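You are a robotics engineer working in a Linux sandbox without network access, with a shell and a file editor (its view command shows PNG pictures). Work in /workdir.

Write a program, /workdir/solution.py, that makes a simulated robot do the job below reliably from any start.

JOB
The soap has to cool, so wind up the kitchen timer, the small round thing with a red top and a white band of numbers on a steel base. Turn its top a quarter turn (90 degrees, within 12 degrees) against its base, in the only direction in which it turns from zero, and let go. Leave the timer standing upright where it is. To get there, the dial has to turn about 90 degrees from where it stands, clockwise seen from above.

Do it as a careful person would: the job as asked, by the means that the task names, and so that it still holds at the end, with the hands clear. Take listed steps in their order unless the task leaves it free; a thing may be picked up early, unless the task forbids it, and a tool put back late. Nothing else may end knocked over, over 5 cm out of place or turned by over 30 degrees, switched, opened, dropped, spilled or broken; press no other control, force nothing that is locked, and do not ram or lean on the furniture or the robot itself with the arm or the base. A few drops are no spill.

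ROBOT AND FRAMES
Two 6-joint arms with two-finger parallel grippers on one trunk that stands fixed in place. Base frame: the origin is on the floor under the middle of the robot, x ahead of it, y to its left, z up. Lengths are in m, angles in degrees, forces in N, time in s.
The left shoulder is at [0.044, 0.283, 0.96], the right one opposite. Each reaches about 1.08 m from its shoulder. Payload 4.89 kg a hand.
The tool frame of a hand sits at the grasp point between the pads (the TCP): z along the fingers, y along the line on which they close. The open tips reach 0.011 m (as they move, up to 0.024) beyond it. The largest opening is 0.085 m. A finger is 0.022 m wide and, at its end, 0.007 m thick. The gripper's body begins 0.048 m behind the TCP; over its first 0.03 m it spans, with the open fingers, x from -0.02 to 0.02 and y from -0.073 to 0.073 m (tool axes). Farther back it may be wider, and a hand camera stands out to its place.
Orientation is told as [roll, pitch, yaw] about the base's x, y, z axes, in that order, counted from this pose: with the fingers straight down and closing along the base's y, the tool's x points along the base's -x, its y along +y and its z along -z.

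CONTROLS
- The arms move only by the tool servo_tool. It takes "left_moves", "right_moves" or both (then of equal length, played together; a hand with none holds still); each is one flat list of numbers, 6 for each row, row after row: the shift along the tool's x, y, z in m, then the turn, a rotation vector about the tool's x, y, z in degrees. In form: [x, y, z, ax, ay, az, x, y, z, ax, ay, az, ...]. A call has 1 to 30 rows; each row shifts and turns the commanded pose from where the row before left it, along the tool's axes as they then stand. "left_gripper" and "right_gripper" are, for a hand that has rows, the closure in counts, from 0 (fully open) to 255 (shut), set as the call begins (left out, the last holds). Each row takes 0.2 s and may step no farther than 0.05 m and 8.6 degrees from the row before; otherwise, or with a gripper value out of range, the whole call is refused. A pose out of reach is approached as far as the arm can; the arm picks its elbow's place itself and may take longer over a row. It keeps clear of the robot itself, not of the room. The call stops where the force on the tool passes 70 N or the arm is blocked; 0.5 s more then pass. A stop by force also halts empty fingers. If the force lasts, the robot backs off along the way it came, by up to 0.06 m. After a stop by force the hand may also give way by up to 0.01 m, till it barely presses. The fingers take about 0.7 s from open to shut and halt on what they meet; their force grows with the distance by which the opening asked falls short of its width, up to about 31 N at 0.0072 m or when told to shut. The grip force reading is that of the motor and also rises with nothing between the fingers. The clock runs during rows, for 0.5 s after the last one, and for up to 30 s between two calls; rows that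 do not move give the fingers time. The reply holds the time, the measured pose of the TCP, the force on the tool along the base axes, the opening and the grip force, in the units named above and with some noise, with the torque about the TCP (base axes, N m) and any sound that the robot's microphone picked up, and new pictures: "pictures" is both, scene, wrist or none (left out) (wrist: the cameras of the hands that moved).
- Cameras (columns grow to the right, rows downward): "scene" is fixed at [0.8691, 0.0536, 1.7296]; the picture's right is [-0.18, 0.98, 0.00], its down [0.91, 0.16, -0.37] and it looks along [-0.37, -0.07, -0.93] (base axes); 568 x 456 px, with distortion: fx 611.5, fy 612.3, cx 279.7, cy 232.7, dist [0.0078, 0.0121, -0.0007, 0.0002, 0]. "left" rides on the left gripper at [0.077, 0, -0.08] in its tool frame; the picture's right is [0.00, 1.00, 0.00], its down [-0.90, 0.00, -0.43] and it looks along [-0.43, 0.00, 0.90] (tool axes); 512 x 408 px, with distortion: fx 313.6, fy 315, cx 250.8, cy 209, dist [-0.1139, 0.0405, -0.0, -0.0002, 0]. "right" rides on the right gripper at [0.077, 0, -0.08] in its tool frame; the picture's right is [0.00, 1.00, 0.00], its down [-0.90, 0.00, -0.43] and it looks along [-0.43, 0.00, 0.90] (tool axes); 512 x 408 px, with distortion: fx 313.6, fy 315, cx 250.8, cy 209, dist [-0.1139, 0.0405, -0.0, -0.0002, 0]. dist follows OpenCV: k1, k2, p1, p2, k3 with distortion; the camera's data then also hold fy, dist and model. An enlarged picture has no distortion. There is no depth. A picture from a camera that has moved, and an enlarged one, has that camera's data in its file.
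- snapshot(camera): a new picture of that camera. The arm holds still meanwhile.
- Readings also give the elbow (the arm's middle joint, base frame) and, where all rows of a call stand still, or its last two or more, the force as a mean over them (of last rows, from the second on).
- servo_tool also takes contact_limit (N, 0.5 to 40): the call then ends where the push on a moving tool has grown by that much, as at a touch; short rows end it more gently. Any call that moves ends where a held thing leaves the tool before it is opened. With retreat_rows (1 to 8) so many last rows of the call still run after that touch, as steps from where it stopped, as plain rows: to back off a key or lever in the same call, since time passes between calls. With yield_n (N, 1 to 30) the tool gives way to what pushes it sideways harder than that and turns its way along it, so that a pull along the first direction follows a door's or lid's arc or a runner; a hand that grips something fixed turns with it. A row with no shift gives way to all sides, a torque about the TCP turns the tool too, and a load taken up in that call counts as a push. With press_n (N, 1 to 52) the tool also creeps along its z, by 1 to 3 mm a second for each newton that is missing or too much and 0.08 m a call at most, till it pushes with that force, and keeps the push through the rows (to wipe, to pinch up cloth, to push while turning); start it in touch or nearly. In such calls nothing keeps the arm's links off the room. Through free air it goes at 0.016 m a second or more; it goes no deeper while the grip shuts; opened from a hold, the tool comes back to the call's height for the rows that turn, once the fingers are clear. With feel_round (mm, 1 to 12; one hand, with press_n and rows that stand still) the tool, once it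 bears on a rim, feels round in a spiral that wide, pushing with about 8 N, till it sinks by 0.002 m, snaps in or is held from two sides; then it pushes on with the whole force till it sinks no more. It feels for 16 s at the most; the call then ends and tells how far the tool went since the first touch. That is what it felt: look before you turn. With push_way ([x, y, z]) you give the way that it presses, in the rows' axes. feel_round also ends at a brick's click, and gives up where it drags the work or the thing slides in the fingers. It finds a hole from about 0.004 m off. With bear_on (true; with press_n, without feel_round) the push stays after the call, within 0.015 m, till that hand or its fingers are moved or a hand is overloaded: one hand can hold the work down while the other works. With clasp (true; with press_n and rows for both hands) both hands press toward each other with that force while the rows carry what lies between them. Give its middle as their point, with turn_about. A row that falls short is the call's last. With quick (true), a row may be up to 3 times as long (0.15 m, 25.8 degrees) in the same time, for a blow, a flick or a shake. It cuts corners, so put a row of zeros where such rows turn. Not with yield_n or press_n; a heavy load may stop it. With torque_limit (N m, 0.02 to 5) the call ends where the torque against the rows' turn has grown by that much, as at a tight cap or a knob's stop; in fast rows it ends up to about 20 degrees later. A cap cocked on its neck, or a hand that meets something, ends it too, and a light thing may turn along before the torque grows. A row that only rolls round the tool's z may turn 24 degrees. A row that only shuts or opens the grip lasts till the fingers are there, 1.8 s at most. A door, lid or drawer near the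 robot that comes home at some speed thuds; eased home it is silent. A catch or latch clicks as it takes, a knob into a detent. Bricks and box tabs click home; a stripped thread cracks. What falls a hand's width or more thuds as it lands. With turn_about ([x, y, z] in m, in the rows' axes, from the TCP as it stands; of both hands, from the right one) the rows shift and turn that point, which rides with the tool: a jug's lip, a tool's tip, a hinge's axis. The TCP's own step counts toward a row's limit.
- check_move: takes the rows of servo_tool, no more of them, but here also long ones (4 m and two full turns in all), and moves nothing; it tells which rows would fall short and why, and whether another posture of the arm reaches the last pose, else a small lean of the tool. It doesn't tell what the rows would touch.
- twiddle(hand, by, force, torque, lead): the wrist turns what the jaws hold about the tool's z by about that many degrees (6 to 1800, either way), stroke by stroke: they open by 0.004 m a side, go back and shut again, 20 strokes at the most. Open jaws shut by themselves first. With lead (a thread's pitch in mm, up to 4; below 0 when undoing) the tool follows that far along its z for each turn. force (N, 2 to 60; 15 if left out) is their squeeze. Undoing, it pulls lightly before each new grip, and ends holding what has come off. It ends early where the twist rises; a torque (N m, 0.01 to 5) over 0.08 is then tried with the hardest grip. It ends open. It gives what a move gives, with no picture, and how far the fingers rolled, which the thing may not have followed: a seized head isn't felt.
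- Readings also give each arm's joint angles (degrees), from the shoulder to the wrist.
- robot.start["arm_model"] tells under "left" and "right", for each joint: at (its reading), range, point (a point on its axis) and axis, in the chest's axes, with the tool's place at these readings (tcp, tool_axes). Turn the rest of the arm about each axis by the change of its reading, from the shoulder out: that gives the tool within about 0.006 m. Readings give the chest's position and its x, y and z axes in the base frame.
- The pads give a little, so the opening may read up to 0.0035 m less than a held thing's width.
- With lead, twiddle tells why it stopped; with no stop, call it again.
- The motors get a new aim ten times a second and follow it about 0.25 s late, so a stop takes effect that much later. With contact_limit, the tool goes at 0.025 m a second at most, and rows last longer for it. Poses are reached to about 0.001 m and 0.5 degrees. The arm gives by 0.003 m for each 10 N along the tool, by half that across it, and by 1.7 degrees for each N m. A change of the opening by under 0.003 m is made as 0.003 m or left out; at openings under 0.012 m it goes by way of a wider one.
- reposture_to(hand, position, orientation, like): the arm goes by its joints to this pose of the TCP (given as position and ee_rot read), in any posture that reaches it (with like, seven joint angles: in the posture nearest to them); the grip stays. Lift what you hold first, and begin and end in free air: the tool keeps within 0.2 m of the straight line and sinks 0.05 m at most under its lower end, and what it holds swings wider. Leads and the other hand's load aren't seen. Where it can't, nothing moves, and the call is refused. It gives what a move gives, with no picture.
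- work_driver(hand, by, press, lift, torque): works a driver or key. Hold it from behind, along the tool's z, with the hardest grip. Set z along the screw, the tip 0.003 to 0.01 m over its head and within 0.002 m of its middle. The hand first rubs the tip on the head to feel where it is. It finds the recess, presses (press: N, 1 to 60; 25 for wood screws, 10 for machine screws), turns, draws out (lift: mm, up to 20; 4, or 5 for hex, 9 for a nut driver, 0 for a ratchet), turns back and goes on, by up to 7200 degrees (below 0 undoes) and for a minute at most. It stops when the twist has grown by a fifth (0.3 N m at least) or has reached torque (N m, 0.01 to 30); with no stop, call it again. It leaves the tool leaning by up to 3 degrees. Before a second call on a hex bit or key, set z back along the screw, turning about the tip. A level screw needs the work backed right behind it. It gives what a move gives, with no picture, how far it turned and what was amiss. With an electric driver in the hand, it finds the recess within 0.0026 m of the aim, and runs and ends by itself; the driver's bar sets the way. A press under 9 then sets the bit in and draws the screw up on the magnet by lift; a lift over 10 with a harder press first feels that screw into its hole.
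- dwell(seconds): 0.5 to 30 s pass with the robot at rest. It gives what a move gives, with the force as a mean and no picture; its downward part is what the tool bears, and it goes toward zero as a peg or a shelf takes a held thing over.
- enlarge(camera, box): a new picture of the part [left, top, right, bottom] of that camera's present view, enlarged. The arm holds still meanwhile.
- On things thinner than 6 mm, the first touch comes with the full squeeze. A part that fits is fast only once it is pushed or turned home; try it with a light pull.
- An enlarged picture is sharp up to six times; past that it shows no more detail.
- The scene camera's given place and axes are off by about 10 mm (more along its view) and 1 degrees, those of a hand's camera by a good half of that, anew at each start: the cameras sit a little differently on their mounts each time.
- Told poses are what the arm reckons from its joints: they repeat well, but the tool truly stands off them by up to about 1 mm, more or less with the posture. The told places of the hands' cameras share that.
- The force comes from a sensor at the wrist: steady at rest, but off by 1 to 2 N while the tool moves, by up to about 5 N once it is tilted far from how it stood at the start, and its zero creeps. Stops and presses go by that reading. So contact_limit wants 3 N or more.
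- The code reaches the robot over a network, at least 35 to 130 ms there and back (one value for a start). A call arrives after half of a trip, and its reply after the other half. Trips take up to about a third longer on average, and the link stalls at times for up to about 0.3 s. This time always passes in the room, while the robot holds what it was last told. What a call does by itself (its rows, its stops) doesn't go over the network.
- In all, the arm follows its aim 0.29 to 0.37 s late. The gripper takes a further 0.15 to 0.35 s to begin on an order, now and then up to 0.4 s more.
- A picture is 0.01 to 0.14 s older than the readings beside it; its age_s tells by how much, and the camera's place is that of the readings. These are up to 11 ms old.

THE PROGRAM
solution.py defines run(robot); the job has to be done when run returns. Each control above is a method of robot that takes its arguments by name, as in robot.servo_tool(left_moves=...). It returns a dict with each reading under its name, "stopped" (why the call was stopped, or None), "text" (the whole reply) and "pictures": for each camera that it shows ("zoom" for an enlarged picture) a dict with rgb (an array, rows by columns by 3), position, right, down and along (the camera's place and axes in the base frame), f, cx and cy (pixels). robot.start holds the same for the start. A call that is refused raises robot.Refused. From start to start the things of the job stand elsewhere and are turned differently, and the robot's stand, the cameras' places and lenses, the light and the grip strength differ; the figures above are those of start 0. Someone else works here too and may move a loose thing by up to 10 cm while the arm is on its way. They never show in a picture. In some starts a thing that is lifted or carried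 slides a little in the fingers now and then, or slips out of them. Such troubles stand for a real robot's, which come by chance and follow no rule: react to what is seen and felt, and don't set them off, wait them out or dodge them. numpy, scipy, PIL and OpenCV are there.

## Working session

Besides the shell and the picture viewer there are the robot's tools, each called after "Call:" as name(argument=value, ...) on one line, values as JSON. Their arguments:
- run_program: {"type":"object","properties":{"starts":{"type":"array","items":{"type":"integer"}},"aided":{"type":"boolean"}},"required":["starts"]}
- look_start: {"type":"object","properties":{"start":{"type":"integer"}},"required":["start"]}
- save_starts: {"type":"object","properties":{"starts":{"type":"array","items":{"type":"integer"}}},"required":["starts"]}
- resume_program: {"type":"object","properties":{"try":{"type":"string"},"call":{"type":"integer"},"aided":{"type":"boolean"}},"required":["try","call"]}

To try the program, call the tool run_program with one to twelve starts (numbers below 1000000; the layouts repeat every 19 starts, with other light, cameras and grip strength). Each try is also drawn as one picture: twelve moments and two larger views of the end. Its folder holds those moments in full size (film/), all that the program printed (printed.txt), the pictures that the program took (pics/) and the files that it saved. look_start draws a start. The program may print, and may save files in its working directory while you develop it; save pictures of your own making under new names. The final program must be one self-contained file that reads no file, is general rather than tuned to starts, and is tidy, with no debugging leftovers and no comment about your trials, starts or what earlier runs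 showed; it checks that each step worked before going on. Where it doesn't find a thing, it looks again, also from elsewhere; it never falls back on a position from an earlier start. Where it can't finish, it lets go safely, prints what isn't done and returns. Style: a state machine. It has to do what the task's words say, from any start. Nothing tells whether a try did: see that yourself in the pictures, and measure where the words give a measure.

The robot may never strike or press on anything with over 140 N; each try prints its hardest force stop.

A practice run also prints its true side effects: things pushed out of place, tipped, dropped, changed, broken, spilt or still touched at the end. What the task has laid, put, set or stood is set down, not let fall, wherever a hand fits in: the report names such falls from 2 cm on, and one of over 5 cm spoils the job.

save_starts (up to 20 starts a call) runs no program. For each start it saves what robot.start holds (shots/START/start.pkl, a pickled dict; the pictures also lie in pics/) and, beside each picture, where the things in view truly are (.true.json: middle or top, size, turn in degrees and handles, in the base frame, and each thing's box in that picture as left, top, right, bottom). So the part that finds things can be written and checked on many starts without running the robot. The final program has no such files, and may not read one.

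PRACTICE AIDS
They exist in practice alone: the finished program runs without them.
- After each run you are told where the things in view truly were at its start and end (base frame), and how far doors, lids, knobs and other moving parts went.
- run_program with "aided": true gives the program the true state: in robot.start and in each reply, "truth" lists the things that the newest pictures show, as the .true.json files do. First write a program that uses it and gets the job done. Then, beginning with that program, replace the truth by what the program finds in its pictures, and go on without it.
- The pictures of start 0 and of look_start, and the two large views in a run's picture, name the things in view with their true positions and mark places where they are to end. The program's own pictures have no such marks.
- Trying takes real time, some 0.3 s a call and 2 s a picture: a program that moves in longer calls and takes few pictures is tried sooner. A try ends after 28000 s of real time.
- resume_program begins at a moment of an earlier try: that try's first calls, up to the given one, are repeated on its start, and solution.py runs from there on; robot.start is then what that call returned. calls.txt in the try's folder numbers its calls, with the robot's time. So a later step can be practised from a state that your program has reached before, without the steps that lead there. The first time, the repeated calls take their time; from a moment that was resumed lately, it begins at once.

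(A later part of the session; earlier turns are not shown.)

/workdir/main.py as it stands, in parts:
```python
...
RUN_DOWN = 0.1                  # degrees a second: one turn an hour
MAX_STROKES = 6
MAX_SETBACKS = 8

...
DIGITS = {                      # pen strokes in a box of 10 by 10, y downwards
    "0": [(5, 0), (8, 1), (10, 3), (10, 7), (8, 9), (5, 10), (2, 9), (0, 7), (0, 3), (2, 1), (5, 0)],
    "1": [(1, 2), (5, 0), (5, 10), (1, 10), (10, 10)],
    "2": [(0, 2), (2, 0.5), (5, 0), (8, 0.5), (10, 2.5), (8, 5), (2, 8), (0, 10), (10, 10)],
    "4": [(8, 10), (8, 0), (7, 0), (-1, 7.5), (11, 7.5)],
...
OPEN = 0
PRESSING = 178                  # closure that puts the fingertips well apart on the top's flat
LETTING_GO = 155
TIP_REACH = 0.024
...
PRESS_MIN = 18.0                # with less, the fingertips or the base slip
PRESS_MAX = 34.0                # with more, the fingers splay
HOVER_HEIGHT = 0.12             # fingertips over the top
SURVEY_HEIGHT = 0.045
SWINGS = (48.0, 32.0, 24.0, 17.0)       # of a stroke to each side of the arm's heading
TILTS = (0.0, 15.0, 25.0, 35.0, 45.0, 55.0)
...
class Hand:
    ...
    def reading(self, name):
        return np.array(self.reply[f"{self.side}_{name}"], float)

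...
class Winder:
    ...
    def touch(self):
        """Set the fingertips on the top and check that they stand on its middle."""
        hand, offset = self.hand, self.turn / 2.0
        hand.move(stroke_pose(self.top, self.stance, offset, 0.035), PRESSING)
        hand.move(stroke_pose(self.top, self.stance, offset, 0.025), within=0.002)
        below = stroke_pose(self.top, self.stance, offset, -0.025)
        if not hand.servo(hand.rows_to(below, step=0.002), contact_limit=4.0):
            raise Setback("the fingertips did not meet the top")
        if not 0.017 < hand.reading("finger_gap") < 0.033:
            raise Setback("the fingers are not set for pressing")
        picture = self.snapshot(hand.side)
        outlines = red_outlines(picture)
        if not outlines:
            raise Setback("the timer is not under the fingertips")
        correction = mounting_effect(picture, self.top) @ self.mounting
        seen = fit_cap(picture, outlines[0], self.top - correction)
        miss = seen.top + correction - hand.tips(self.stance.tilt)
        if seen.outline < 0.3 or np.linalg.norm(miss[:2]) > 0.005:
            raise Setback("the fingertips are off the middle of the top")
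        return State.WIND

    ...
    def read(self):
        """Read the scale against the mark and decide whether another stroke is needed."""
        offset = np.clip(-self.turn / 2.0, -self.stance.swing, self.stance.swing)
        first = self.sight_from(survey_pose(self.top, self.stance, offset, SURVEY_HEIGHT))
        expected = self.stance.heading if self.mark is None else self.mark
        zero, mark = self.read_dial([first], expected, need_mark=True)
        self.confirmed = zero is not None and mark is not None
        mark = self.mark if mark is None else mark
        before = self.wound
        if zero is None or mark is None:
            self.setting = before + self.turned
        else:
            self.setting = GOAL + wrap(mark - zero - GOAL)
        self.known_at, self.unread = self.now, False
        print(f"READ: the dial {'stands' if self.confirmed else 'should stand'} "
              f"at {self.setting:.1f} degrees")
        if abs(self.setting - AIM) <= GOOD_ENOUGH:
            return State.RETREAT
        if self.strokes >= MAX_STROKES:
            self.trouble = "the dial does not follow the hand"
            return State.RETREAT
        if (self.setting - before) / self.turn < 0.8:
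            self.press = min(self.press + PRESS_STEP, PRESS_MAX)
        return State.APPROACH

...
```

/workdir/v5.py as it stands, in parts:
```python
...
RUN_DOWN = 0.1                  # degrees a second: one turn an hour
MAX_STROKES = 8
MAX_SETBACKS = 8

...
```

Call:
run_program(starts=[205,1022,3301,1114,203,7745,8], aided=true)

```text
start 205: the program ran to its end; ended at 127 s after 43 calls; force stops 0; side effects: none; picture: runs/019_start205/film.png
truly, at the start (base frame, m): dial middle [0.819, 0.086, 0.948], turned to 0.0 degrees (shut 0.0, open 355.0); kitchen timer middle [0.819, 0.086, 0.917], turned -26.0 degrees
truly, at the end (base frame, m): dial middle [0.819, 0.087, 0.948], turned to 159.8 degrees (shut 0.0, open 355.0)
truly, parts that move: dial turns from 0 (shut) to 355 (open) degrees: 0 at the start, 0 to 238.3 on the way, 159.8 at the end; kitchen scale tare button slides from 0 (shut) to 2 (open) mm: -0 at the start, -0 to -0 on the way, -0 at the end
Stance(heading=np.float64(-23.761956221482446), tilt=15.0, swing=48.0)
c135 26N off0.0: 79.0 base 0.0 shift 0 z -3.7>-5.3 g 40.5>43.2 F27
c135 26N off1.5: 82.9 base -1.0 shift 1 z -3.1>-5.2 g 40.0>42.3 F30
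c135 22N off0.0: 78.5 base -1.0 shift 0 z -3.1>-4.8 g 40.7>42.1 F25
c135 30N off0.0: -87.0 base 1.0 shift 0 z -3.2>-5.3 g 40.0>44.9 F28
c122 26N off0.0: -81.5 base 0.0 shift 0 z -5.3>-5.2 g 45.3>43.9 F27
c122 26N off1.5: 89.9 base -1.0 shift 1 z -4.7>-11.3 g 45.3>59.6 F19
c165 26N off0.0: -82.3 base 0.0 shift 0 z -0.9>-1.0 g 29.7>22.8 F29
c165 26N off1.5: 87.2 base -1.0 shift 1 z -0.9>-1.5 g 29.7>28.8 F26

start 1022: the program ran to its end; ended at 123 s after 43 calls; force stops 0; side effects: none; picture: runs/019_start1022/film.png
truly, at the start (base frame, m): dial middle [0.819, 0.086, 0.948], turned to 0.0 degrees (shut 0.0, open 355.0); kitchen timer middle [0.819, 0.086, 0.917], turned -26.0 degrees
truly, at the end (base frame, m): dial middle [0.822, 0.084, 0.948], turned to 146.4 degrees (shut 0.0, open 355.0)
truly, parts that move: dial turns from 0 (shut) to 355 (open) degrees: 0 at the start, 0 to 239.9 on the way, 146.4 at the end; kitchen scale tare button slides from 0 (shut) to 2 (open) mm: -0 at the start, -0 to -0 on the way, -0 at the end
Stance(heading=np.float64(-23.7536031738834), tilt=15.0, swing=48.0)
c135 26N off0.0: 83.2 base -1.0 shift 1 z -2.9>-4.5 g 39.7>41.6 F27
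c135 26N off1.5: 82.4 base -1.0 shift 1 z -3.7>-5.2 g 40.3>45.1 F25
c135 22N off0.0: 76.3 base -7.0 shift 3 z -2.6>-3.5 g 40.0>38.7 F22
c135 30N off0.0: -85.2 base 1.0 shift 0 z -3.2>-5.1 g 40.0>43.2 F30
c122 26N off0.0: -86.0 base 0.0 shift 0 z -4.8>-5.7 g 44.5>46.1 F26
c122 26N off1.5: 84.8 base -1.0 shift 0 z -4.9>-6.1 g 44.8>46.4 F27
c165 26N off0.0: -87.8 base 0.0 shift 0 z -0.9>-0.8 g 30.4>27.2 F24
c165 26N off1.5: 85.1 base -1.0 shift 1 z -0.8>-1.4 g 30.1>28.5 F27

start 3301: the program ran to its end; ended at 117 s after 43 calls; force stops 0; side effects: none; picture: runs/019_start3301/film.png
truly, at the start (base frame, m): dial middle [0.878, -0.081, 0.948], turned to 0.0 degrees (shut 0.0, open 355.0)
truly, at the end (base frame, m): dial middle [0.879, -0.081, 0.948], turned to 177.6 degrees (shut 0.0, open 355.0)
truly, parts that move: dial turns from 0 (shut) to 355 (open) degrees: 0 at the start, 0 to 242.8 on the way, 177.6 at the end; kitchen scale tare button slides from 0 (shut) to 2 (open) mm: -0 at the start, -0 to -0 on the way, -0 at the end
Stance(heading=np.float64(22.51745168979656), tilt=15.0, swing=48.0)
c135 26N off0.0: 79.5 base 0.0 shift 0 z -2.6>-2.8 g 40.5>40.0 F27
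c135 26N off1.5: 77.3 base -1.0 shift 0 z -2.3>-0.8 g 40.0>34.0 F30
c135 22N off0.0: 88.0 base 0.0 shift 0 z -2.4>-3.1 g 40.0>40.8 F21
c135 30N off0.0: -77.6 base 0.0 shift 0 z -2.4>-3.0 g 40.0>39.7 F31
c122 26N off0.0: -76.6 base 1.0 shift 0 z -4.1>-4.3 g 44.8>43.5 F25
c122 26N off1.5: 88.6 base -1.0 shift 0 z -3.5>-4.1 g 44.8>43.2 F26
c165 26N off0.0: -84.6 base 0.0 shift 0 z -0.0>-0.2 g 30.0>26.7 F26
c165 26N off1.5: 88.8 base 0.0 shift 0 z -0.1>-0.6 g 30.0>30.8 F25

start 1114: the program ran to its end; ended at 122 s after 43 calls; force stops 0; side effects: none; picture: runs/019_start1114/film.png
truly, at the start (base frame, m): dial middle [0.911, 0.039, 0.948], turned to 0.0 degrees (shut 0.0, open 355.0); kitchen scale tare button middle [0.974, 0.28, 0.919], slid to -0.0 (shut 0.0, open 0.002); kitchen timer middle [0.911, 0.039, 0.917], turned 166.0 degrees
truly, at the end (base frame, m): dial middle [0.904, 0.042, 0.948], turned to 139.5 degrees (shut 0.0, open 355.0)
truly, parts that move: dial turns from 0 (shut) to 355 (open) degrees: 0 at the start, 0 to 243.2 on the way, 139.5 at the end; kitchen scale tare button slides from 0 (shut) to 2 (open) mm: -0 at the start, -0 to -0 on the way, -0 at the end
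Stance(heading=np.float64(-24.119908211595135), tilt=35.0, swing=48.0)
c135 26N off0.0: 88.0 base 0.0 shift 0 z -2.0>-3.4 g 40.5>42.0 F26
c135 26N off1.5: 81.6 base -2.0 shift 1 z -1.5>-2.3 g 39.9>38.7 F26
c135 22N off0.0: 75.4 base -4.0 shift 1 z -2.1>-2.0 g 39.9>37.5 F23
c135 30N off0.0: -87.1 base 2.0 shift 0 z -2.5>-3.2 g 40.5>41.7 F30
c122 26N off0.0: -88.1 base 1.0 shift 0 z -3.9>-4.9 g 44.7>46.8 F25
c122 26N off1.5: 83.7 base 0.0 shift 3 z -2.9>-4.4 g 44.7>45.3 F31
c165 26N off0.0: -77.0 base 1.0 shift 1 z 0.2>-0.3 g 30.3>28.8 F28
c165 26N off1.5: 69.3 base -2.0 shift 3 z 0.4>-0.5 g 30.0>28.8 F30

start 203: the program ran to its end; ended at 120 s after 43 calls; force stops 0; side effects: none; picture: runs/019_start203/film.png
truly, at the start (base frame, m): dial middle [0.825, -0.091, 0.948], turned to 0.0 degrees (shut 0.0, open 355.0); kitchen timer middle [0.825, -0.091, 0.917], turned -162.0 degrees; kitchen scale tare button middle [0.924, 0.23, 0.919], slid to -0.0 (shut 0.0, open 0.002)
truly, at the end (base frame, m): dial middle [0.822, -0.089, 0.948], turned to 159.8 degrees (shut 0.0, open 355.0)
truly, parts that move: dial turns from 0 (shut) to 355 (open) degrees: 0 at the start, 0 to 251 on the way, 159.8 at the end; kitchen scale tare button slides from 0 (shut) to 2 (open) mm: -0 at the start, -0 to -0 on the way, -0 at the end
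Stance(heading=np.float64(23.27566022092731), tilt=15.0, swing=48.0)
c135 26N off0.0: 81.5 base -1.0 shift 0 z -2.7>-3.0 g 40.3>38.9 F26
c135 26N off1.5: 86.4 base 0.0 shift 1 z -2.2>-2.6 g 40.0>38.9 F28
c135 22N off0.0: 85.1 base -1.0 shift 1 z -2.9>-3.7 g 40.0>40.9 F23
c135 30N off0.0: -83.0 base 1.0 shift 1 z -2.7>-3.5 g 40.0>39.5 F31
c122 26N off0.0: -84.5 base 2.0 shift 1 z -4.2>-5.2 g 44.5>45.6 F27
c122 26N off1.5: 78.3 base -3.0 shift 4 z -3.9>-4.2 g 44.8>42.8 F32
c165 26N off0.0: -86.7 base 0.0 shift 0 z -0.2>-0.8 g 29.7>29.7 F26
c165 26N off1.5: 89.5 base 0.0 shift 0 z -0.4>-1.1 g 29.7>30.8 F25

start 7745: the program ran to its end; ended at 121 s after 43 calls; force stops 0; side effects: none; picture: runs/019_start7745/film.png
truly, at the start (base frame, m): dial middle [0.911, 0.039, 0.948], turned to 0.0 degrees (shut 0.0, open 355.0)
truly, at the end (base frame, m): dial middle [0.912, 0.042, 0.948], turned to 174.8 degrees (shut 0.0, open 355.0)
truly, parts that move: dial turns from 0 (shut) to 355 (open) degrees: 0 at the start, 0 to 248 on the way, 174.8 at the end; kitchen scale tare button slides from 0 (shut) to 2 (open) mm: -0 at the start, -0 to -0 on the way, -0 at the end
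Stance(heading=np.float64(-24.119908211595135), tilt=35.0, swing=48.0)
c135 26N off0.0: 76.2 base -1.0 shift 0 z -2.8>-3.2 g 40.0>39.2 F26
c135 26N off1.5: 87.3 base -1.0 shift 1 z -3.1>-2.8 g 40.3>37.6 F27
c135 22N off0.0: 86.5 base 0.0 shift 0 z -2.7>-3.8 g 40.0>40.9 F21
c135 30N off0.0: -78.9 base 1.0 shift 0 z -3.1>-3.3 g 40.0>38.3 F30
c122 26N off0.0: -79.2 base 1.0 shift 1 z -4.4>-5.0 g 44.5>43.6 F25
c122 26N off1.5: 88.8 base 0.0 shift 1 z -4.1>-4.2 g 44.8>42.5 F26
c165 26N off0.0: -87.2 base 0.0 shift 0 z -0.6>-1.1 g 30.4>26.8 F27
c165 26N off1.5: 88.1 base -1.0 shift 1 z -0.9>-1.2 g 30.1>30.8 F26

start 8: the program ran to its end; ended at 119 s after 43 calls; force stops 0; side effects: none; picture: runs/019_start8/film.png
truly, at the start (base frame, m): dial middle [0.681, -0.212, 0.948], turned to 0.0 degrees (shut 0.0, open 355.0); kitchen timer middle [0.681, -0.212, 0.917], turned -143.0 degrees
truly, at the end (base frame, m): dial middle [0.684, -0.207, 0.948], turned to 163.0 degrees (shut 0.0, open 355.0); kitchen timer middle [0.684, -0.207, 0.917], turned -151.0 degrees
truly, parts that move: dial turns from 0 (shut) to 355 (open) degrees: 0 at the start, 0 to 261.5 on the way, 163 at the end
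Stance(heading=np.float64(18.5249019754771), tilt=0.0, swing=48.0)
c135 26N off0.0: 88.0 base 0.0 shift 0 z -3.6>-5.0 g 39.9>41.7 F27
c135 26N off1.5: 89.4 base 0.0 shift 0 z -2.9>-4.8 g 39.9>41.1 F32
c135 22N off0.0: 86.1 base -1.0 shift 0 z -3.9>-3.2 g 40.5>37.2 F25
c135 30N off0.0: -85.9 base 1.0 shift 0 z -3.4>-4.5 g 39.9>41.1 F32
c122 26N off0.0: -90.7 base 0.0 shift 3 z -5.0>-7.2 g 44.4>50.0 F28
c122 26N off1.5: 82.8 base -5.0 shift 4 z -5.3>-6.5 g 44.4>49.6 F27
c165 26N off0.0: -89.1 base 1.0 shift 0 z -1.1>-1.6 g 29.9>28.7 F27
c165 26N off1.5: 89.2 base 0.0 shift 0 z -1.3>-1.3 g 29.9>27.5 F25
```

```bash
cd /workdir && cp main.py solution.py
```

```text
(no output)
```

```bash
cd /workdir && cp v4.py main.py && python3 - <<'EOF'
s=open('main.py').read()
def rep(a,b):
    global s
    assert s.count(a)==1,a
    s=s.replace(a,b)
rep("MAX_STROKES = 6\n","MAX_STROKES = 8\n")
rep("PRESSING = 178 ","PRESSING = 165 ")
rep("LETTING_GO = 155","LETTING_GO = 142")
rep("0.017 < hand.reading(\"finger_gap\") < 0.033","0.022 < hand.reading(\"finger_gap\") < 0.036")
rep("""PRESS_MAX = 34.0                # with more, the fingers splay
""","""PRESS_MAX = 34.0                # with more, the fingers splay
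LAG = 8.0                       # a dial that lags the hand by more than this
LAG_SHARE = 0.25                # and by more than this share of the stroke needs a harder push
""")
rep("""        if (self.setting - before) / self.turn < 0.8:
""","""        if abs(before + self.turned - self.setting) > max(LAG, LAG_SHARE * abs(self.turned)):
""")
rep('''    "0": [(5, 0), (8, 1), (10, 3), (10, 7), (8, 9), (5, 10), (2, 9), (0, 7), (0, 3), (2, 1), (5, 0)],
''','''    "0": [(5, 0), (8, 1), (10, 3), (10, 7), (8, 9), (5, 10),
          (2, 9), (0, 7), (0, 3), (2, 1), (5, 0)],
''')
open('main.py','w').write(s)
EOF
diff v4.py main.py; cp main.py solution.py; python3 -c "import solution"; awk 'length>100' solution.py
```

```text
27c27
< MAX_STROKES = 6
---
> MAX_STROKES = 8
41c41,42
<     "0": [(5, 0), (8, 1), (10, 3), (10, 7), (8, 9), (5, 10), (2, 9), (0, 7), (0, 3), (2, 1), (5, 0)],
---
>     "0": [(5, 0), (8, 1), (10, 3), (10, 7), (8, 9), (5, 10),
>           (2, 9), (0, 7), (0, 3), (2, 1), (5, 0)],
51,52c52,53
< PRESSING = 178                  # closure that puts the fingertips well apart on the top's flat
< LETTING_GO = 155
---
> PRESSING = 165                  # closure that puts the fingertips well apart on the top's flat
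> LETTING_GO = 142
64a66,67
> LAG = 8.0                       # a dial that lags the hand by more than this
> LAG_SHARE = 0.25                # and by more than this share of the stroke needs a harder push
653c656
<         if not 0.017 < hand.reading("finger_gap") < 0.033:
---
>         if not 0.022 < hand.reading("finger_gap") < 0.036:
712c715
<         if (self.setting - before) / self.turn < 0.8:
---
>         if abs(before + self.turned - self.setting) > max(LAG, LAG_SHARE * abs(self.turned)):
```

Call:
run_program(starts=[1022,1076,7745,3301,205,1114,203,8,0,1,211,208], aided=false)

```text
start 1022: the program ran to its end; ended at 68 s after 52 calls; force stops 0; side effects: none; picture: runs/020_start1022/film.png
truly, at the start (base frame, m): dial middle [0.819, 0.086, 0.948], turned to 0.0 degrees (shut 0.0, open 355.0); kitchen timer middle [0.819, 0.086, 0.917], turned -26.0 degrees
truly, at the end (base frame, m): dial middle [0.819, 0.086, 0.948], turned to 86.7 degrees (shut 0.0, open 355.0)
truly, parts that move: dial turns from 0 (shut) to 355 (open) degrees: 0 at the start, 0 to 87.9 on the way, 86.7 at the end; kitchen scale tare button slides from 0 (shut) to 2 (open) mm: -0 at the start, -0 to -0 on the way, -0 at the end
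FIND: the scene camera sees the timer at [0.834 0.084 0.963]
SURVEY: the top is at [0.8191 0.087  0.9577]; the left hand will turn it by 93 degrees, leaning by 15
WIND: the hand turned 93 degrees, pushing with 26 N
READ: the dial stands at 78.5 degrees
SURVEY: the top is at [0.8192 0.0869 0.9577]; the left hand will turn it by 16 degrees, leaning by 15
WIND: the hand turned 15 degrees, pushing with 27 N
READ: the dial stands at 88.0 degrees
Done: the timer is wound to 88 degrees.

start 1076: the program ran to its end; ended at 63 s after 52 calls; force stops 0; side effects: none; picture: runs/020_start1076/film.png
truly, at the start (base frame, m): dial middle [0.911, 0.039, 0.948], turned to 0.0 degrees (shut 0.0, open 355.0); kitchen scale tare button middle [0.974, 0.28, 0.919], slid to -0.0 (shut 0.0, open 0.002); kitchen scale middle [1.06, 0.335, 0.909], turned -90.0 degrees; kitchen timer middle [0.911, 0.039, 0.917], turned 166.0 degrees
truly, at the end (base frame, m): dial middle [0.911, 0.038, 0.948], turned to 91.0 degrees (shut 0.0, open 355.0)
truly, parts that move: dial turns from 0 (shut) to 355 (open) degrees: 0 at the start, 0 to 92.4 on the way, 91 at the end; kitchen scale tare button slides from 0 (shut) to 2 (open) mm: -0 at the start, -0 to -0 on the way, -0 at the end
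FIND: the scene camera sees the timer at [0.904 0.023 0.954]
SURVEY: the top is at [0.9103 0.0389 0.9589]; the left hand will turn it by 93 degrees, leaning by 25
WIND: the hand turned 93 degrees, pushing with 28 N
READ: the dial stands at 83.5 degrees
SURVEY: the top is at [0.9105 0.0388 0.9583]; the left hand will turn it by 11 degrees, leaning by 25
WIND: the hand turned 11 degrees, pushing with 27 N
READ: the dial stands at 91.2 degrees
Done: the timer is wound to 91 degrees.

start 7745: the program ran to its end; ended at 34 s after 28 calls; force stops 0; side effects: none; picture: runs/020_start7745/film.png
truly, at the start (base frame, m): dial middle [0.911, 0.039, 0.948], turned to 0.0 degrees (shut 0.0, open 355.0)
truly, at the end (base frame, m): dial middle [0.911, 0.039, 0.948], turned to 89.5 degrees (shut 0.0, open 355.0)
truly, parts that move: dial turns from 0 (shut) to 355 (open) degrees: 0 at the start, 0 to 90.6 on the way, 89.5 at the end; kitchen scale tare button slides from 0 (shut) to 2 (open) mm: -0 at the start, -0 to -0 on the way, -0 at the end
FIND: the scene camera sees the timer at [0.926 0.018 0.965]
SURVEY: the top is at [0.9112 0.0378 0.9593]; the left hand will turn it by 93 degrees, leaning by 35
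WIND: the hand turned 93 degrees, pushing with 28 N
READ: the dial stands at 90.0 degrees
Done: the timer is wound to 90 degrees.

start 3301: the program ran to its end; ended at 33 s after 25 calls; force stops 0; side effects: none; picture: runs/020_start3301/film.png
truly, at the start (base frame, m): dial middle [0.878, -0.081, 0.948], turned to 0.0 degrees (shut 0.0, open 355.0)
truly, at the end (base frame, m): dial middle [0.878, -0.081, 0.948], turned to 90.0 degrees (shut 0.0, open 355.0)
truly, parts that move: dial turns from 0 (shut) to 355 (open) degrees: 0 at the start, 0 to 90.8 on the way, 90 at the end; kitchen scale tare button slides from 0 (shut) to 2 (open) mm: -0 at the start, -0 to -0 on the way, -0 at the end
FIND: the scene camera sees the timer at [ 0.884 -0.085  0.936]
SURVEY: the top is at [ 0.8782 -0.0807  0.969 ]; the right hand will turn it by 93 degrees, leaning by 15
WIND: the hand turned 92 degrees, pushing with 26 N
READ: the dial stands at 90.8 degrees
Done: the timer is wound to 90 degrees.

start 205: the program ran to its end; ended at 39 s after 28 calls; force stops 0; side effects: none; picture: runs/020_start205/film.png
truly, at the start (base frame, m): dial middle [0.819, 0.086, 0.948], turned to 0.0 degrees (shut 0.0, open 355.0); kitchen timer middle [0.819, 0.086, 0.917], turned -26.0 degrees
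truly, at the end (base frame, m): dial middle [0.819, 0.086, 0.948], turned to 86.5 degrees (shut 0.0, open 355.0)
truly, parts that move: dial turns from 0 (shut) to 355 (open) degrees: 0 at the start, 0 to 87.9 on the way, 86.5 at the end; kitchen scale tare button slides from 0 (shut) to 2 (open) mm: -0 at the start, -0 to -0 on the way, -0 at the end
FIND: the scene camera sees the timer at [0.834 0.088 0.951]
SURVEY: the top is at [0.8185 0.0859 0.9682]; the left hand will turn it by 93 degrees, leaning by 15
WIND: the hand turned 93 degrees, pushing with 26 N
READ: the dial stands at 87.5 degrees
Done: the timer is wound to 87 degrees.

start 1114: the program ran to its end; ended at 64 s after 52 calls; force stops 0; side effects: none; picture: runs/020_start1114/film.png
truly, at the start (base frame, m): dial middle [0.911, 0.039, 0.948], turned to 0.0 degrees (shut 0.0, open 355.0); kitchen scale tare button middle [0.974, 0.28, 0.919], slid to -0.0 (shut 0.0, open 0.002); kitchen timer middle [0.911, 0.039, 0.917], turned 166.0 degrees
truly, at the end (base frame, m): dial middle [0.911, 0.039, 0.948], turned to 88.7 degrees (shut 0.0, open 355.0)
truly, parts that move: dial turns from 0 (shut) to 355 (open) degrees: 0 at the start, 0 to 90.1 on the way, 88.7 at the end; kitchen scale tare button slides from 0 (shut) to 2 (open) mm: -0 at the start, -0 to -0 on the way, -0 at the end
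FIND: the scene camera sees the timer at [0.892 0.037 0.944]
SURVEY: the top is at [0.9116 0.0384 0.9572]; the left hand will turn it by 93 degrees, leaning by 35
WIND: the hand turned 93 degrees, pushing with 27 N
READ: the dial stands at 85.0 degrees
SURVEY: the top is at [0.9117 0.0381 0.9571]; the left hand will turn it by 9 degrees, leaning by 35
WIND: the hand turned 9 degrees, pushing with 26 N
READ: the dial stands at 89.5 degrees
Done: the timer is wound to 89 degrees.

start 203: the program ran to its end; ended at 63 s after 49 calls; force stops 0; side effects: none; picture: runs/020_start203/film.png
truly, at the start (base frame, m): dial middle [0.825, -0.091, 0.948], turned to 0.0 degrees (shut 0.0, open 355.0); kitchen timer middle [0.825, -0.091, 0.917], turned -162.0 degrees; kitchen scale tare button middle [0.924, 0.23, 0.919], slid to -0.0 (shut 0.0, open 0.002)
truly, at the end (base frame, m): dial middle [0.825, -0.092, 0.948], turned to 90.6 degrees (shut 0.0, open 355.0)
truly, parts that move: dial turns from 0 (shut) to 355 (open) degrees: 0 at the start, 0 to 91.9 on the way, 90.6 at the end; kitchen scale tare button slides from 0 (shut) to 2 (open) mm: -0 at the start, -0 to -0 on the way, -0 at the end
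FIND: the scene camera sees the timer at [ 0.825 -0.093  0.959]
SURVEY: the top is at [ 0.8253 -0.0916  0.961 ]; the right hand will turn it by 93 degrees, leaning by 15
WIND: the hand turned 92 degrees, pushing with 26 N
READ: the dial stands at 85.5 degrees
SURVEY: the top is at [ 0.8257 -0.0921  0.9608]; the right hand will turn it by 8 degrees, leaning by 15
WIND: the hand turned 8 degrees, pushing with 26 N
READ: the dial stands at 91.0 degrees
Done: the timer is wound to 91 degrees.

start 8: the program ran to its end; ended at 34 s after 25 calls; force stops 0; side effects: none; picture: runs/020_start8/film.png
truly, at the start (base frame, m): dial middle [0.681, -0.212, 0.948], turned to 0.0 degrees (shut 0.0, open 355.0); kitchen timer middle [0.681, -0.212, 0.917], turned -143.0 degrees
truly, at the end (base frame, m): dial middle [0.681, -0.212, 0.948], turned to 91.6 degrees (shut 0.0, open 355.0); kitchen timer middle [0.681, -0.212, 0.917], turned -143.0 degrees
truly, parts that move: dial turns from 0 (shut) to 355 (open) degrees: 0 at the start, 0 to 92.3 on the way, 91.6 at the end
FIND: the scene camera sees the timer at [ 0.684 -0.22   0.993]
SURVEY: the top is at [ 0.6804 -0.2135  0.9684]; the right hand will turn it by 93 degrees, leaning by 0
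WIND: the hand turned 93 degrees, pushing with 27 N
READ: the dial stands at 92.0 degrees
Done: the timer is wound to 92 degrees.

start 0: the program ran to its end; ended at 40 s after 31 calls; force stops 0; side effects: none; picture: runs/020_start0/film.png
truly, at the start (base frame, m): dial middle [0.748, 0.021, 0.948], turned to 0.0 degrees (shut 0.0, open 355.0); kitchen timer middle [0.748, 0.021, 0.917], turned 16.0 degrees; kitchen scale tare button middle [0.974, 0.28, 0.919], slid to -0.0 (shut 0.0, open 0.002)
truly, at the end (base frame, m): dial middle [0.748, 0.021, 0.948], turned to 90.5 degrees (shut 0.0, open 355.0)
truly, parts that move: dial turns from 0 (shut) to 355 (open) degrees: 0 at the start, 0 to 92.1 on the way, 90.5 at the end; kitchen scale tare button slides from 0 (shut) to 2 (open) mm: -0 at the start, -0 to -0 on the way, -0 at the end
FIND: the scene camera sees the timer at [0.762 0.018 0.957]
SURVEY: the top is at [0.7478 0.0215 0.9566]; the left hand will turn it by 93 degrees, leaning by 0
WIND: the hand turned 92 degrees, pushing with 27 N
READ: the dial stands at 91.0 degrees
Done: the timer is wound to 91 degrees.

start 1: the program ran to its end; ended at 42 s after 28 calls; force stops 0; side effects: none; picture: runs/020_start1/film.png
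truly, at the start (base frame, m): dial middle [0.732, -0.146, 0.948], turned to 0.0 degrees (shut 0.0, open 355.0); kitchen timer middle [0.732, -0.146, 0.917], turned 96.0 degrees; soap mould middle [0.955, -0.375, 0.914], turned -90.0 degrees; soap mould middle [0.955, -0.5, 0.914], turned -90.0 degrees; soap mould middle [1.055, -0.375, 0.914], turned -90.0 degrees; soap mould middle [1.055, -0.5, 0.914], turned -90.0 degrees
truly, at the end (base frame, m): dial middle [0.732, -0.146, 0.948], turned to 90.7 degrees (shut 0.0, open 355.0)
truly, parts that move: dial turns from 0 (shut) to 355 (open) degrees: 0 at the start, 0 to 92.4 on the way, 90.7 at the end
FIND: the scene camera sees the timer at [ 0.727 -0.16   0.98 ]
SURVEY: the top is at [ 0.7322 -0.1459  0.9572]; the right hand will turn it by 93 degrees, leaning by 0
WIND: the hand turned 93 degrees, pushing with 27 N
READ: the dial stands at 92.2 degrees
Done: the timer is wound to 92 degrees.

start 211: the program ran to its end; ended at 41 s after 31 calls; force stops 0; side effects: none; picture: runs/020_start211/film.png
truly, at the start (base frame, m): dial middle [0.727, -0.338, 0.948], turned to 0.0 degrees (shut 0.0, open 355.0); kitchen timer middle [0.727, -0.338, 0.917], turned 7.0 degrees
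truly, at the end (base frame, m): dial middle [0.727, -0.338, 0.948], turned to 91.0 degrees (shut 0.0, open 355.0); kitchen timer middle [0.727, -0.338, 0.917], turned 7.0 degrees
truly, parts that move: dial turns from 0 (shut) to 355 (open) degrees: 0 at the start, 0 to 92.3 on the way, 91 at the end
FIND: the scene camera sees the timer at [ 0.738 -0.355  0.951]
SURVEY: the top is at [ 0.7271 -0.3376  0.9675]; the right hand will turn it by 93 degrees, leaning by 0
WIND: the hand turned 93 degrees, pushing with 27 N
READ: the dial stands at 91.5 degrees
Done: the timer is wound to 91 degrees.

start 208: the program ran to its end; ended at 39 s after 28 calls; force stops 0; side effects: none; picture: runs/020_start208/film.png
truly, at the start (base frame, m): dial middle [0.9, -0.096, 0.948], turned to 0.0 degrees (shut 0.0, open 355.0); kitchen timer middle [0.9, -0.096, 0.917], turned -178.0 degrees
truly, at the end (base frame, m): dial middle [0.9, -0.096, 0.948], turned to 91.5 degrees (shut 0.0, open 355.0)
truly, parts that move: dial turns from 0 (shut) to 355 (open) degrees: 0 at the start, 0 to 92.7 on the way, 91.5 at the end; kitchen scale tare button slides from 0 (shut) to 2 (open) mm: -0 at the start, -0 to -0 on the way, -0 at the end
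FIND: the scene camera sees the timer at [ 0.897 -0.093  0.956]
SURVEY: the top is at [ 0.8999 -0.096   0.9692]; the right hand will turn it by 93 degrees, leaning by 15
WIND: the hand turned 93 degrees, pushing with 27 N
READ: the dial stands at 92.2 degrees
Done: the timer is wound to 92 degrees.
```

Call:
run_program(starts=[50008,50009,50010,50011,50012,50013,50014,50015,50016,50017,50018,50019], aided=false)

```text
start 50008: the program ran to its end; ended at 73 s after 52 calls; force stops 0; side effects: none; picture: runs/021_start50008/film.png
truly, at the start (base frame, m): dial middle [0.748, 0.021, 0.948], turned to 0.0 degrees (shut 0.0, open 355.0); kitchen timer middle [0.748, 0.021, 0.917], turned 16.0 degrees; kitchen scale tare button middle [0.974, 0.28, 0.919], slid to -0.0 (shut 0.0, open 0.002)
truly, at the end (base frame, m): dial middle [0.748, 0.021, 0.948], turned to 89.2 degrees (shut 0.0, open 355.0)
truly, parts that move: dial turns from 0 (shut) to 355 (open) degrees: 0 at the start, 0 to 90.6 on the way, 89.2 at the end; kitchen scale tare button slides from 0 (shut) to 2 (open) mm: -0 at the start, -0 to -0 on the way, -0 at the end
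FIND: the scene camera sees the timer at [0.741 0.015 0.97 ]
SURVEY: the top is at [0.7484 0.0202 0.9631]; the left hand will turn it by 93 degrees, leaning by 0
WIND: the hand turned 93 degrees, pushing with 27 N
READ: the dial stands at 86.5 degrees
SURVEY: the top is at [0.7484 0.0202 0.9631]; the left hand will turn it by 8 degrees, leaning by 0
WIND: the hand turned 8 degrees, pushing with 26 N
READ: the dial stands at 90.2 degrees
Done: the timer is wound to 90 degrees.

start 50009: the program ran to its end; ended at 43 s after 28 calls; force stops 0; side effects: none; picture: runs/021_start50009/film.png
truly, at the start (base frame, m): dial middle [0.732, -0.146, 0.948], turned to 0.0 degrees (shut 0.0, open 355.0); kitchen timer middle [0.732, -0.146, 0.917], turned 96.0 degrees
truly, at the end (base frame, m): dial middle [0.732, -0.146, 0.948], turned to 90.3 degrees (shut 0.0, open 355.0)
truly, parts that move: dial turns from 0 (shut) to 355 (open) degrees: 0 at the start, 0 to 92.1 on the way, 90.3 at the end
FIND: the scene camera sees the timer at [ 0.74  -0.156  0.944]
SURVEY: the top is at [ 0.7313 -0.1462  0.9694]; the right hand will turn it by 93 degrees, leaning by 0
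WIND: the hand turned 93 degrees, pushing with 26 N
READ: the dial stands at 91.8 degrees
Done: the timer is wound to 91 degrees.

start 50010: the program ran to its end; ended at 41 s after 28 calls; force stops 0; side effects: none; picture: runs/021_start50010/film.png
truly, at the start (base frame, m): dial middle [0.727, -0.338, 0.948], turned to 0.0 degrees (shut 0.0, open 355.0); kitchen timer middle [0.727, -0.338, 0.917], turned 7.0 degrees
truly, at the end (base frame, m): dial middle [0.727, -0.338, 0.948], turned to 87.2 degrees (shut 0.0, open 355.0); kitchen timer middle [0.727, -0.338, 0.917], turned 6.0 degrees
truly, parts that move: dial turns from 0 (shut) to 355 (open) degrees: 0 at the start, 0 to 88.5 on the way, 87.2 at the end
FIND: the scene camera sees the timer at [ 0.728 -0.328  0.963]
SURVEY: the top is at [ 0.727  -0.3378  0.953 ]; the right hand will turn it by 93 degrees, leaning by 0
WIND: the hand turned 92 degrees, pushing with 20 N
READ: the dial stands at 88.0 degrees
Done: the timer is wound to 88 degrees.

start 50011: the program ran to its end; ended at 41 s after 28 calls; force stops 0; side effects: none; picture: runs/021_start50011/film.png
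truly, at the start (base frame, m): dial middle [0.747, -0.178, 0.948], turned to 0.0 degrees (shut 0.0, open 355.0); kitchen timer middle [0.747, -0.178, 0.917], turned 114.0 degrees; soap mould middle [0.955, -0.425, 0.914], turned -90.0 degrees; soap mould middle [0.955, -0.55, 0.914], turned -90.0 degrees
truly, at the end (base frame, m): dial middle [0.747, -0.178, 0.948], turned to 89.4 degrees (shut 0.0, open 355.0)
truly, parts that move: dial turns from 0 (shut) to 355 (open) degrees: 0 at the start, 0 to 90.9 on the way, 89.4 at the end; kitchen scale tare button slides from 0 (shut) to 2 (open) mm: -0 at the start, -0 to -0 on the way, -0 at the end
FIND: the scene camera sees the timer at [ 0.738 -0.171  0.941]
SURVEY: the top is at [ 0.7464 -0.1782  0.9604]; the right hand will turn it by 93 degrees, leaning by 0
WIND: the hand turned 93 degrees, pushing with 28 N
READ: the dial stands at 90.2 degrees
Done: the timer is wound to 90 degrees.

start 50012: the program ran to its end; ended at 65 s after 52 calls; force stops 0; side effects: none; picture: runs/021_start50012/film.png
truly, at the start (base frame, m): dial middle [0.803, 0.017, 0.948], turned to 0.0 degrees (shut 0.0, open 355.0); kitchen timer middle [0.803, 0.017, 0.917], turned 135.0 degrees; kitchen scale tare button middle [0.924, 0.33, 0.919], slid to -0.0 (shut 0.0, open 0.002)
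truly, at the end (base frame, m): dial middle [0.803, 0.017, 0.948], turned to 89.4 degrees (shut 0.0, open 355.0)
truly, parts that move: dial turns from 0 (shut) to 355 (open) degrees: 0 at the start, 0 to 90.8 on the way, 89.4 at the end; kitchen scale tare button slides from 0 (shut) to 2 (open) mm: -0 at the start, -0 to -0 on the way, -0 at the end
FIND: the scene camera sees the timer at [0.8   0.014 0.938]
SURVEY: the top is at [0.803  0.0174 0.9663]; the left hand will turn it by 93 degrees, leaning by 15
WIND: the hand turned 93 degrees, pushing with 26 N
READ: the dial stands at 84.0 degrees
SURVEY: the top is at [0.8029 0.0173 0.9664]; the left hand will turn it by 10 degrees, leaning by 15
WIND: the hand turned 10 degrees, pushing with 27 N
READ: the dial stands at 90.0 degrees
Done: the timer is wound to 89 degrees.

start 50013: the program ran to its end; ended at 42 s after 28 calls; force stops 0; side effects: none; picture: runs/021_start50013/film.png
truly, at the start (base frame, m): dial middle [0.739, 0.26, 0.948], turned to 0.0 degrees (shut 0.0, open 355.0); kitchen timer middle [0.739, 0.26, 0.917], turned 99.0 degrees
truly, at the end (base frame, m): dial middle [0.739, 0.26, 0.948], turned to 90.6 degrees (shut 0.0, open 355.0); kitchen timer middle [0.739, 0.26, 0.917], turned 99.0 degrees
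truly, parts that move: dial turns from 0 (shut) to 355 (open) degrees: 0 at the start, 0 to 92.1 on the way, 90.6 at the end; kitchen scale tare button slides from 0 (shut) to 2 (open) mm: -0 at the start, -0 to -0 on the way, -0 at the end
FIND: the scene camera sees the timer at [0.722 0.238 0.964]
SURVEY: the top is at [0.7374 0.2586 0.9694]; the left hand will turn it by 93 degrees, leaning by 0
WIND: the hand turned 93 degrees, pushing with 25 N
READ: the dial stands at 91.2 degrees
Done: the timer is wound to 91 degrees.

start 50014: the program ran to its end; ended at 40 s after 28 calls; force stops 0; side effects: none; picture: runs/021_start50014/film.png
truly, at the start (base frame, m): dial middle [0.764, 0.266, 0.948], turned to 0.0 degrees (shut 0.0, open 355.0); kitchen timer middle [0.764, 0.266, 0.917], turned 111.0 degrees
truly, at the end (base frame, m): dial middle [0.765, 0.266, 0.948], turned to 89.3 degrees (shut 0.0, open 355.0)
truly, parts that move: dial turns from 0 (shut) to 355 (open) degrees: 0 at the start, 0 to 90.7 on the way, 89.3 at the end; kitchen scale tare button slides from 0 (shut) to 2 (open) mm: -0 at the start, -0 to -0 on the way, -0 at the end
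FIND: the scene camera sees the timer at [0.762 0.268 0.948]
SURVEY: the top is at [0.7647 0.2649 0.9652]; the left hand will turn it by 93 degrees, leaning by 0
WIND: the hand turned 93 degrees, pushing with 27 N
READ: the dial stands at 90.2 degrees
Done: the timer is wound to 90 degrees.

start 50015: the program ran to its end; ended at 40 s after 28 calls; force stops 0; side effects: none; picture: runs/021_start50015/film.png
truly, at the start (base frame, m): dial middle [0.737, 0.277, 0.948], turned to 0.0 degrees (shut 0.0, open 355.0); kitchen timer middle [0.737, 0.277, 0.917], turned 111.0 degrees
truly, at the end (base frame, m): dial middle [0.737, 0.277, 0.948], turned to 86.9 degrees (shut 0.0, open 355.0); kitchen timer middle [0.737, 0.277, 0.917], turned 110.0 degrees
truly, parts that move: dial turns from 0 (shut) to 355 (open) degrees: 0 at the start, 0 to 88.2 on the way, 86.9 at the end; kitchen scale tare button slides from 0 (shut) to 2 (open) mm: -0 at the start, -0 to -0 on the way, -0 at the end; microwave start button slides from 0 (shut) to 2 (open) mm: -0 at the start, -0 to -0 on the way, -0 at the end
FIND: the scene camera sees the timer at [0.736 0.281 0.95 ]
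SURVEY: the top is at [0.7373 0.2775 0.9669]; the left hand will turn it by 93 degrees, leaning by 0
WIND: the hand turned 93 degrees, pushing with 24 N
READ: the dial stands at 87.2 degrees
Done: the timer is wound to 87 degrees.

start 50016: the program ran to its end; ended at 34 s after 25 calls; force stops 0; side effects: none; picture: runs/021_start50016/film.png
truly, at the start (base frame, m): dial middle [0.681, -0.212, 0.948], turned to 0.0 degrees (shut 0.0, open 355.0); kitchen timer middle [0.681, -0.212, 0.917], turned -143.0 degrees; soap mould middle [0.955, -0.375, 0.914], turned -90.0 degrees
truly, at the end (base frame, m): dial middle [0.681, -0.212, 0.948], turned to 91.2 degrees (shut 0.0, open 355.0); kitchen timer middle [0.681, -0.212, 0.917], turned -143.0 degrees
truly, parts that move: dial turns from 0 (shut) to 355 (open) degrees: 0 at the start, 0 to 92 on the way, 91.2 at the end
FIND: the scene camera sees the timer at [ 0.678 -0.219  0.964]
SURVEY: the top is at [ 0.68   -0.2131  0.9641]; the right hand will turn it by 93 degrees, leaning by 0
WIND: the hand turned 93 degrees, pushing with 26 N
READ: the dial stands at 91.5 degrees
Done: the timer is wound to 91 degrees.

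start 50017: the program ran to its end; ended at 36 s after 28 calls; force stops 0; side effects: none; picture: runs/021_start50017/film.png
truly, at the start (base frame, m): dial middle [0.82, 0.217, 0.948], turned to 0.0 degrees (shut 0.0, open 355.0); kitchen timer middle [0.82, 0.217, 0.917], turned -68.0 degrees; kitchen scale tare button middle [0.924, 0.28, 0.919], slid to -0.0 (shut 0.0, open 0.002)
truly, at the end (base frame, m): dial middle [0.82, 0.217, 0.948], turned to 91.4 degrees (shut 0.0, open 355.0)
truly, parts that move: dial turns from 0 (shut) to 355 (open) degrees: 0 at the start, 0 to 92.6 on the way, 91.4 at the end; kitchen scale tare button slides from 0 (shut) to 2 (open) mm: -0 at the start, -0 to -0 on the way, -0 at the end
FIND: the scene camera sees the timer at [0.818 0.23  0.957]
SURVEY: the top is at [0.8206 0.2168 0.9718]; the left hand will turn it by 93 degrees, leaning by 0
WIND: the hand turned 93 degrees, pushing with 26 N
READ: the dial stands at 92.0 degrees
Done: the timer is wound to 92 degrees.

start 50018: the program ran to its end; ended at 37 s after 28 calls; force stops 0; side effects: none; picture: runs/021_start50018/film.png
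truly, at the start (base frame, m): dial middle [0.744, 0.094, 0.948], turned to 0.0 degrees (shut 0.0, open 355.0); kitchen timer middle [0.744, 0.094, 0.917], turned -101.0 degrees; kitchen scale tare button middle [0.974, 0.28, 0.919], slid to -0.0 (shut 0.0, open 0.002)
truly, at the end (base frame, m): dial middle [0.744, 0.094, 0.948], turned to 90.3 degrees (shut 0.0, open 355.0)
truly, parts that move: dial turns from 0 (shut) to 355 (open) degrees: 0 at the start, 0 to 91.4 on the way, 90.3 at the end; kitchen scale tare button slides from 0 (shut) to 2 (open) mm: -0 at the start, -0 to -0 on the way, -0 at the end
FIND: the scene camera sees the timer at [0.749 0.105 0.947]
SURVEY: the top is at [0.7438 0.0939 0.9665]; the left hand will turn it by 93 degrees, leaning by 0
WIND: the hand turned 92 degrees, pushing with 25 N
READ: the dial stands at 91.5 degrees
Done: the timer is wound to 91 degrees.

start 50019: the program ran to its end; ended at 74 s after 52 calls; force stops 0; side effects: none; picture: runs/021_start50019/film.png
truly, at the start (base frame, m): dial middle [0.786, 0.148, 0.948], turned to 0.0 degrees (shut 0.0, open 355.0); kitchen timer middle [0.786, 0.148, 0.917], turned 112.0 degrees
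truly, at the end (base frame, m): dial middle [0.787, 0.148, 0.948], turned to 90.4 degrees (shut 0.0, open 355.0)
truly, parts that move: dial turns from 0 (shut) to 355 (open) degrees: 0 at the start, 0 to 92 on the way, 90.4 at the end; kitchen scale tare button slides from 0 (shut) to 2 (open) mm: -0 at the start, -0 to -0 on the way, -0 at the end
FIND: the scene camera sees the timer at [0.772 0.15  0.955]
SURVEY: the top is at [0.7862 0.147  0.9671]; the left hand will turn it by 93 degrees, leaning by 0
WIND: the hand turned 93 degrees, pushing with 26 N
READ: the dial stands at 86.8 degrees
SURVEY: the top is at [0.7871 0.1472 0.9672]; the left hand will turn it by 8 degrees, leaning by 0
WIND: the hand turned 8 degrees, pushing with 27 N
READ: the dial stands at 91.0 degrees
Done: the timer is wound to 90 degrees.
```

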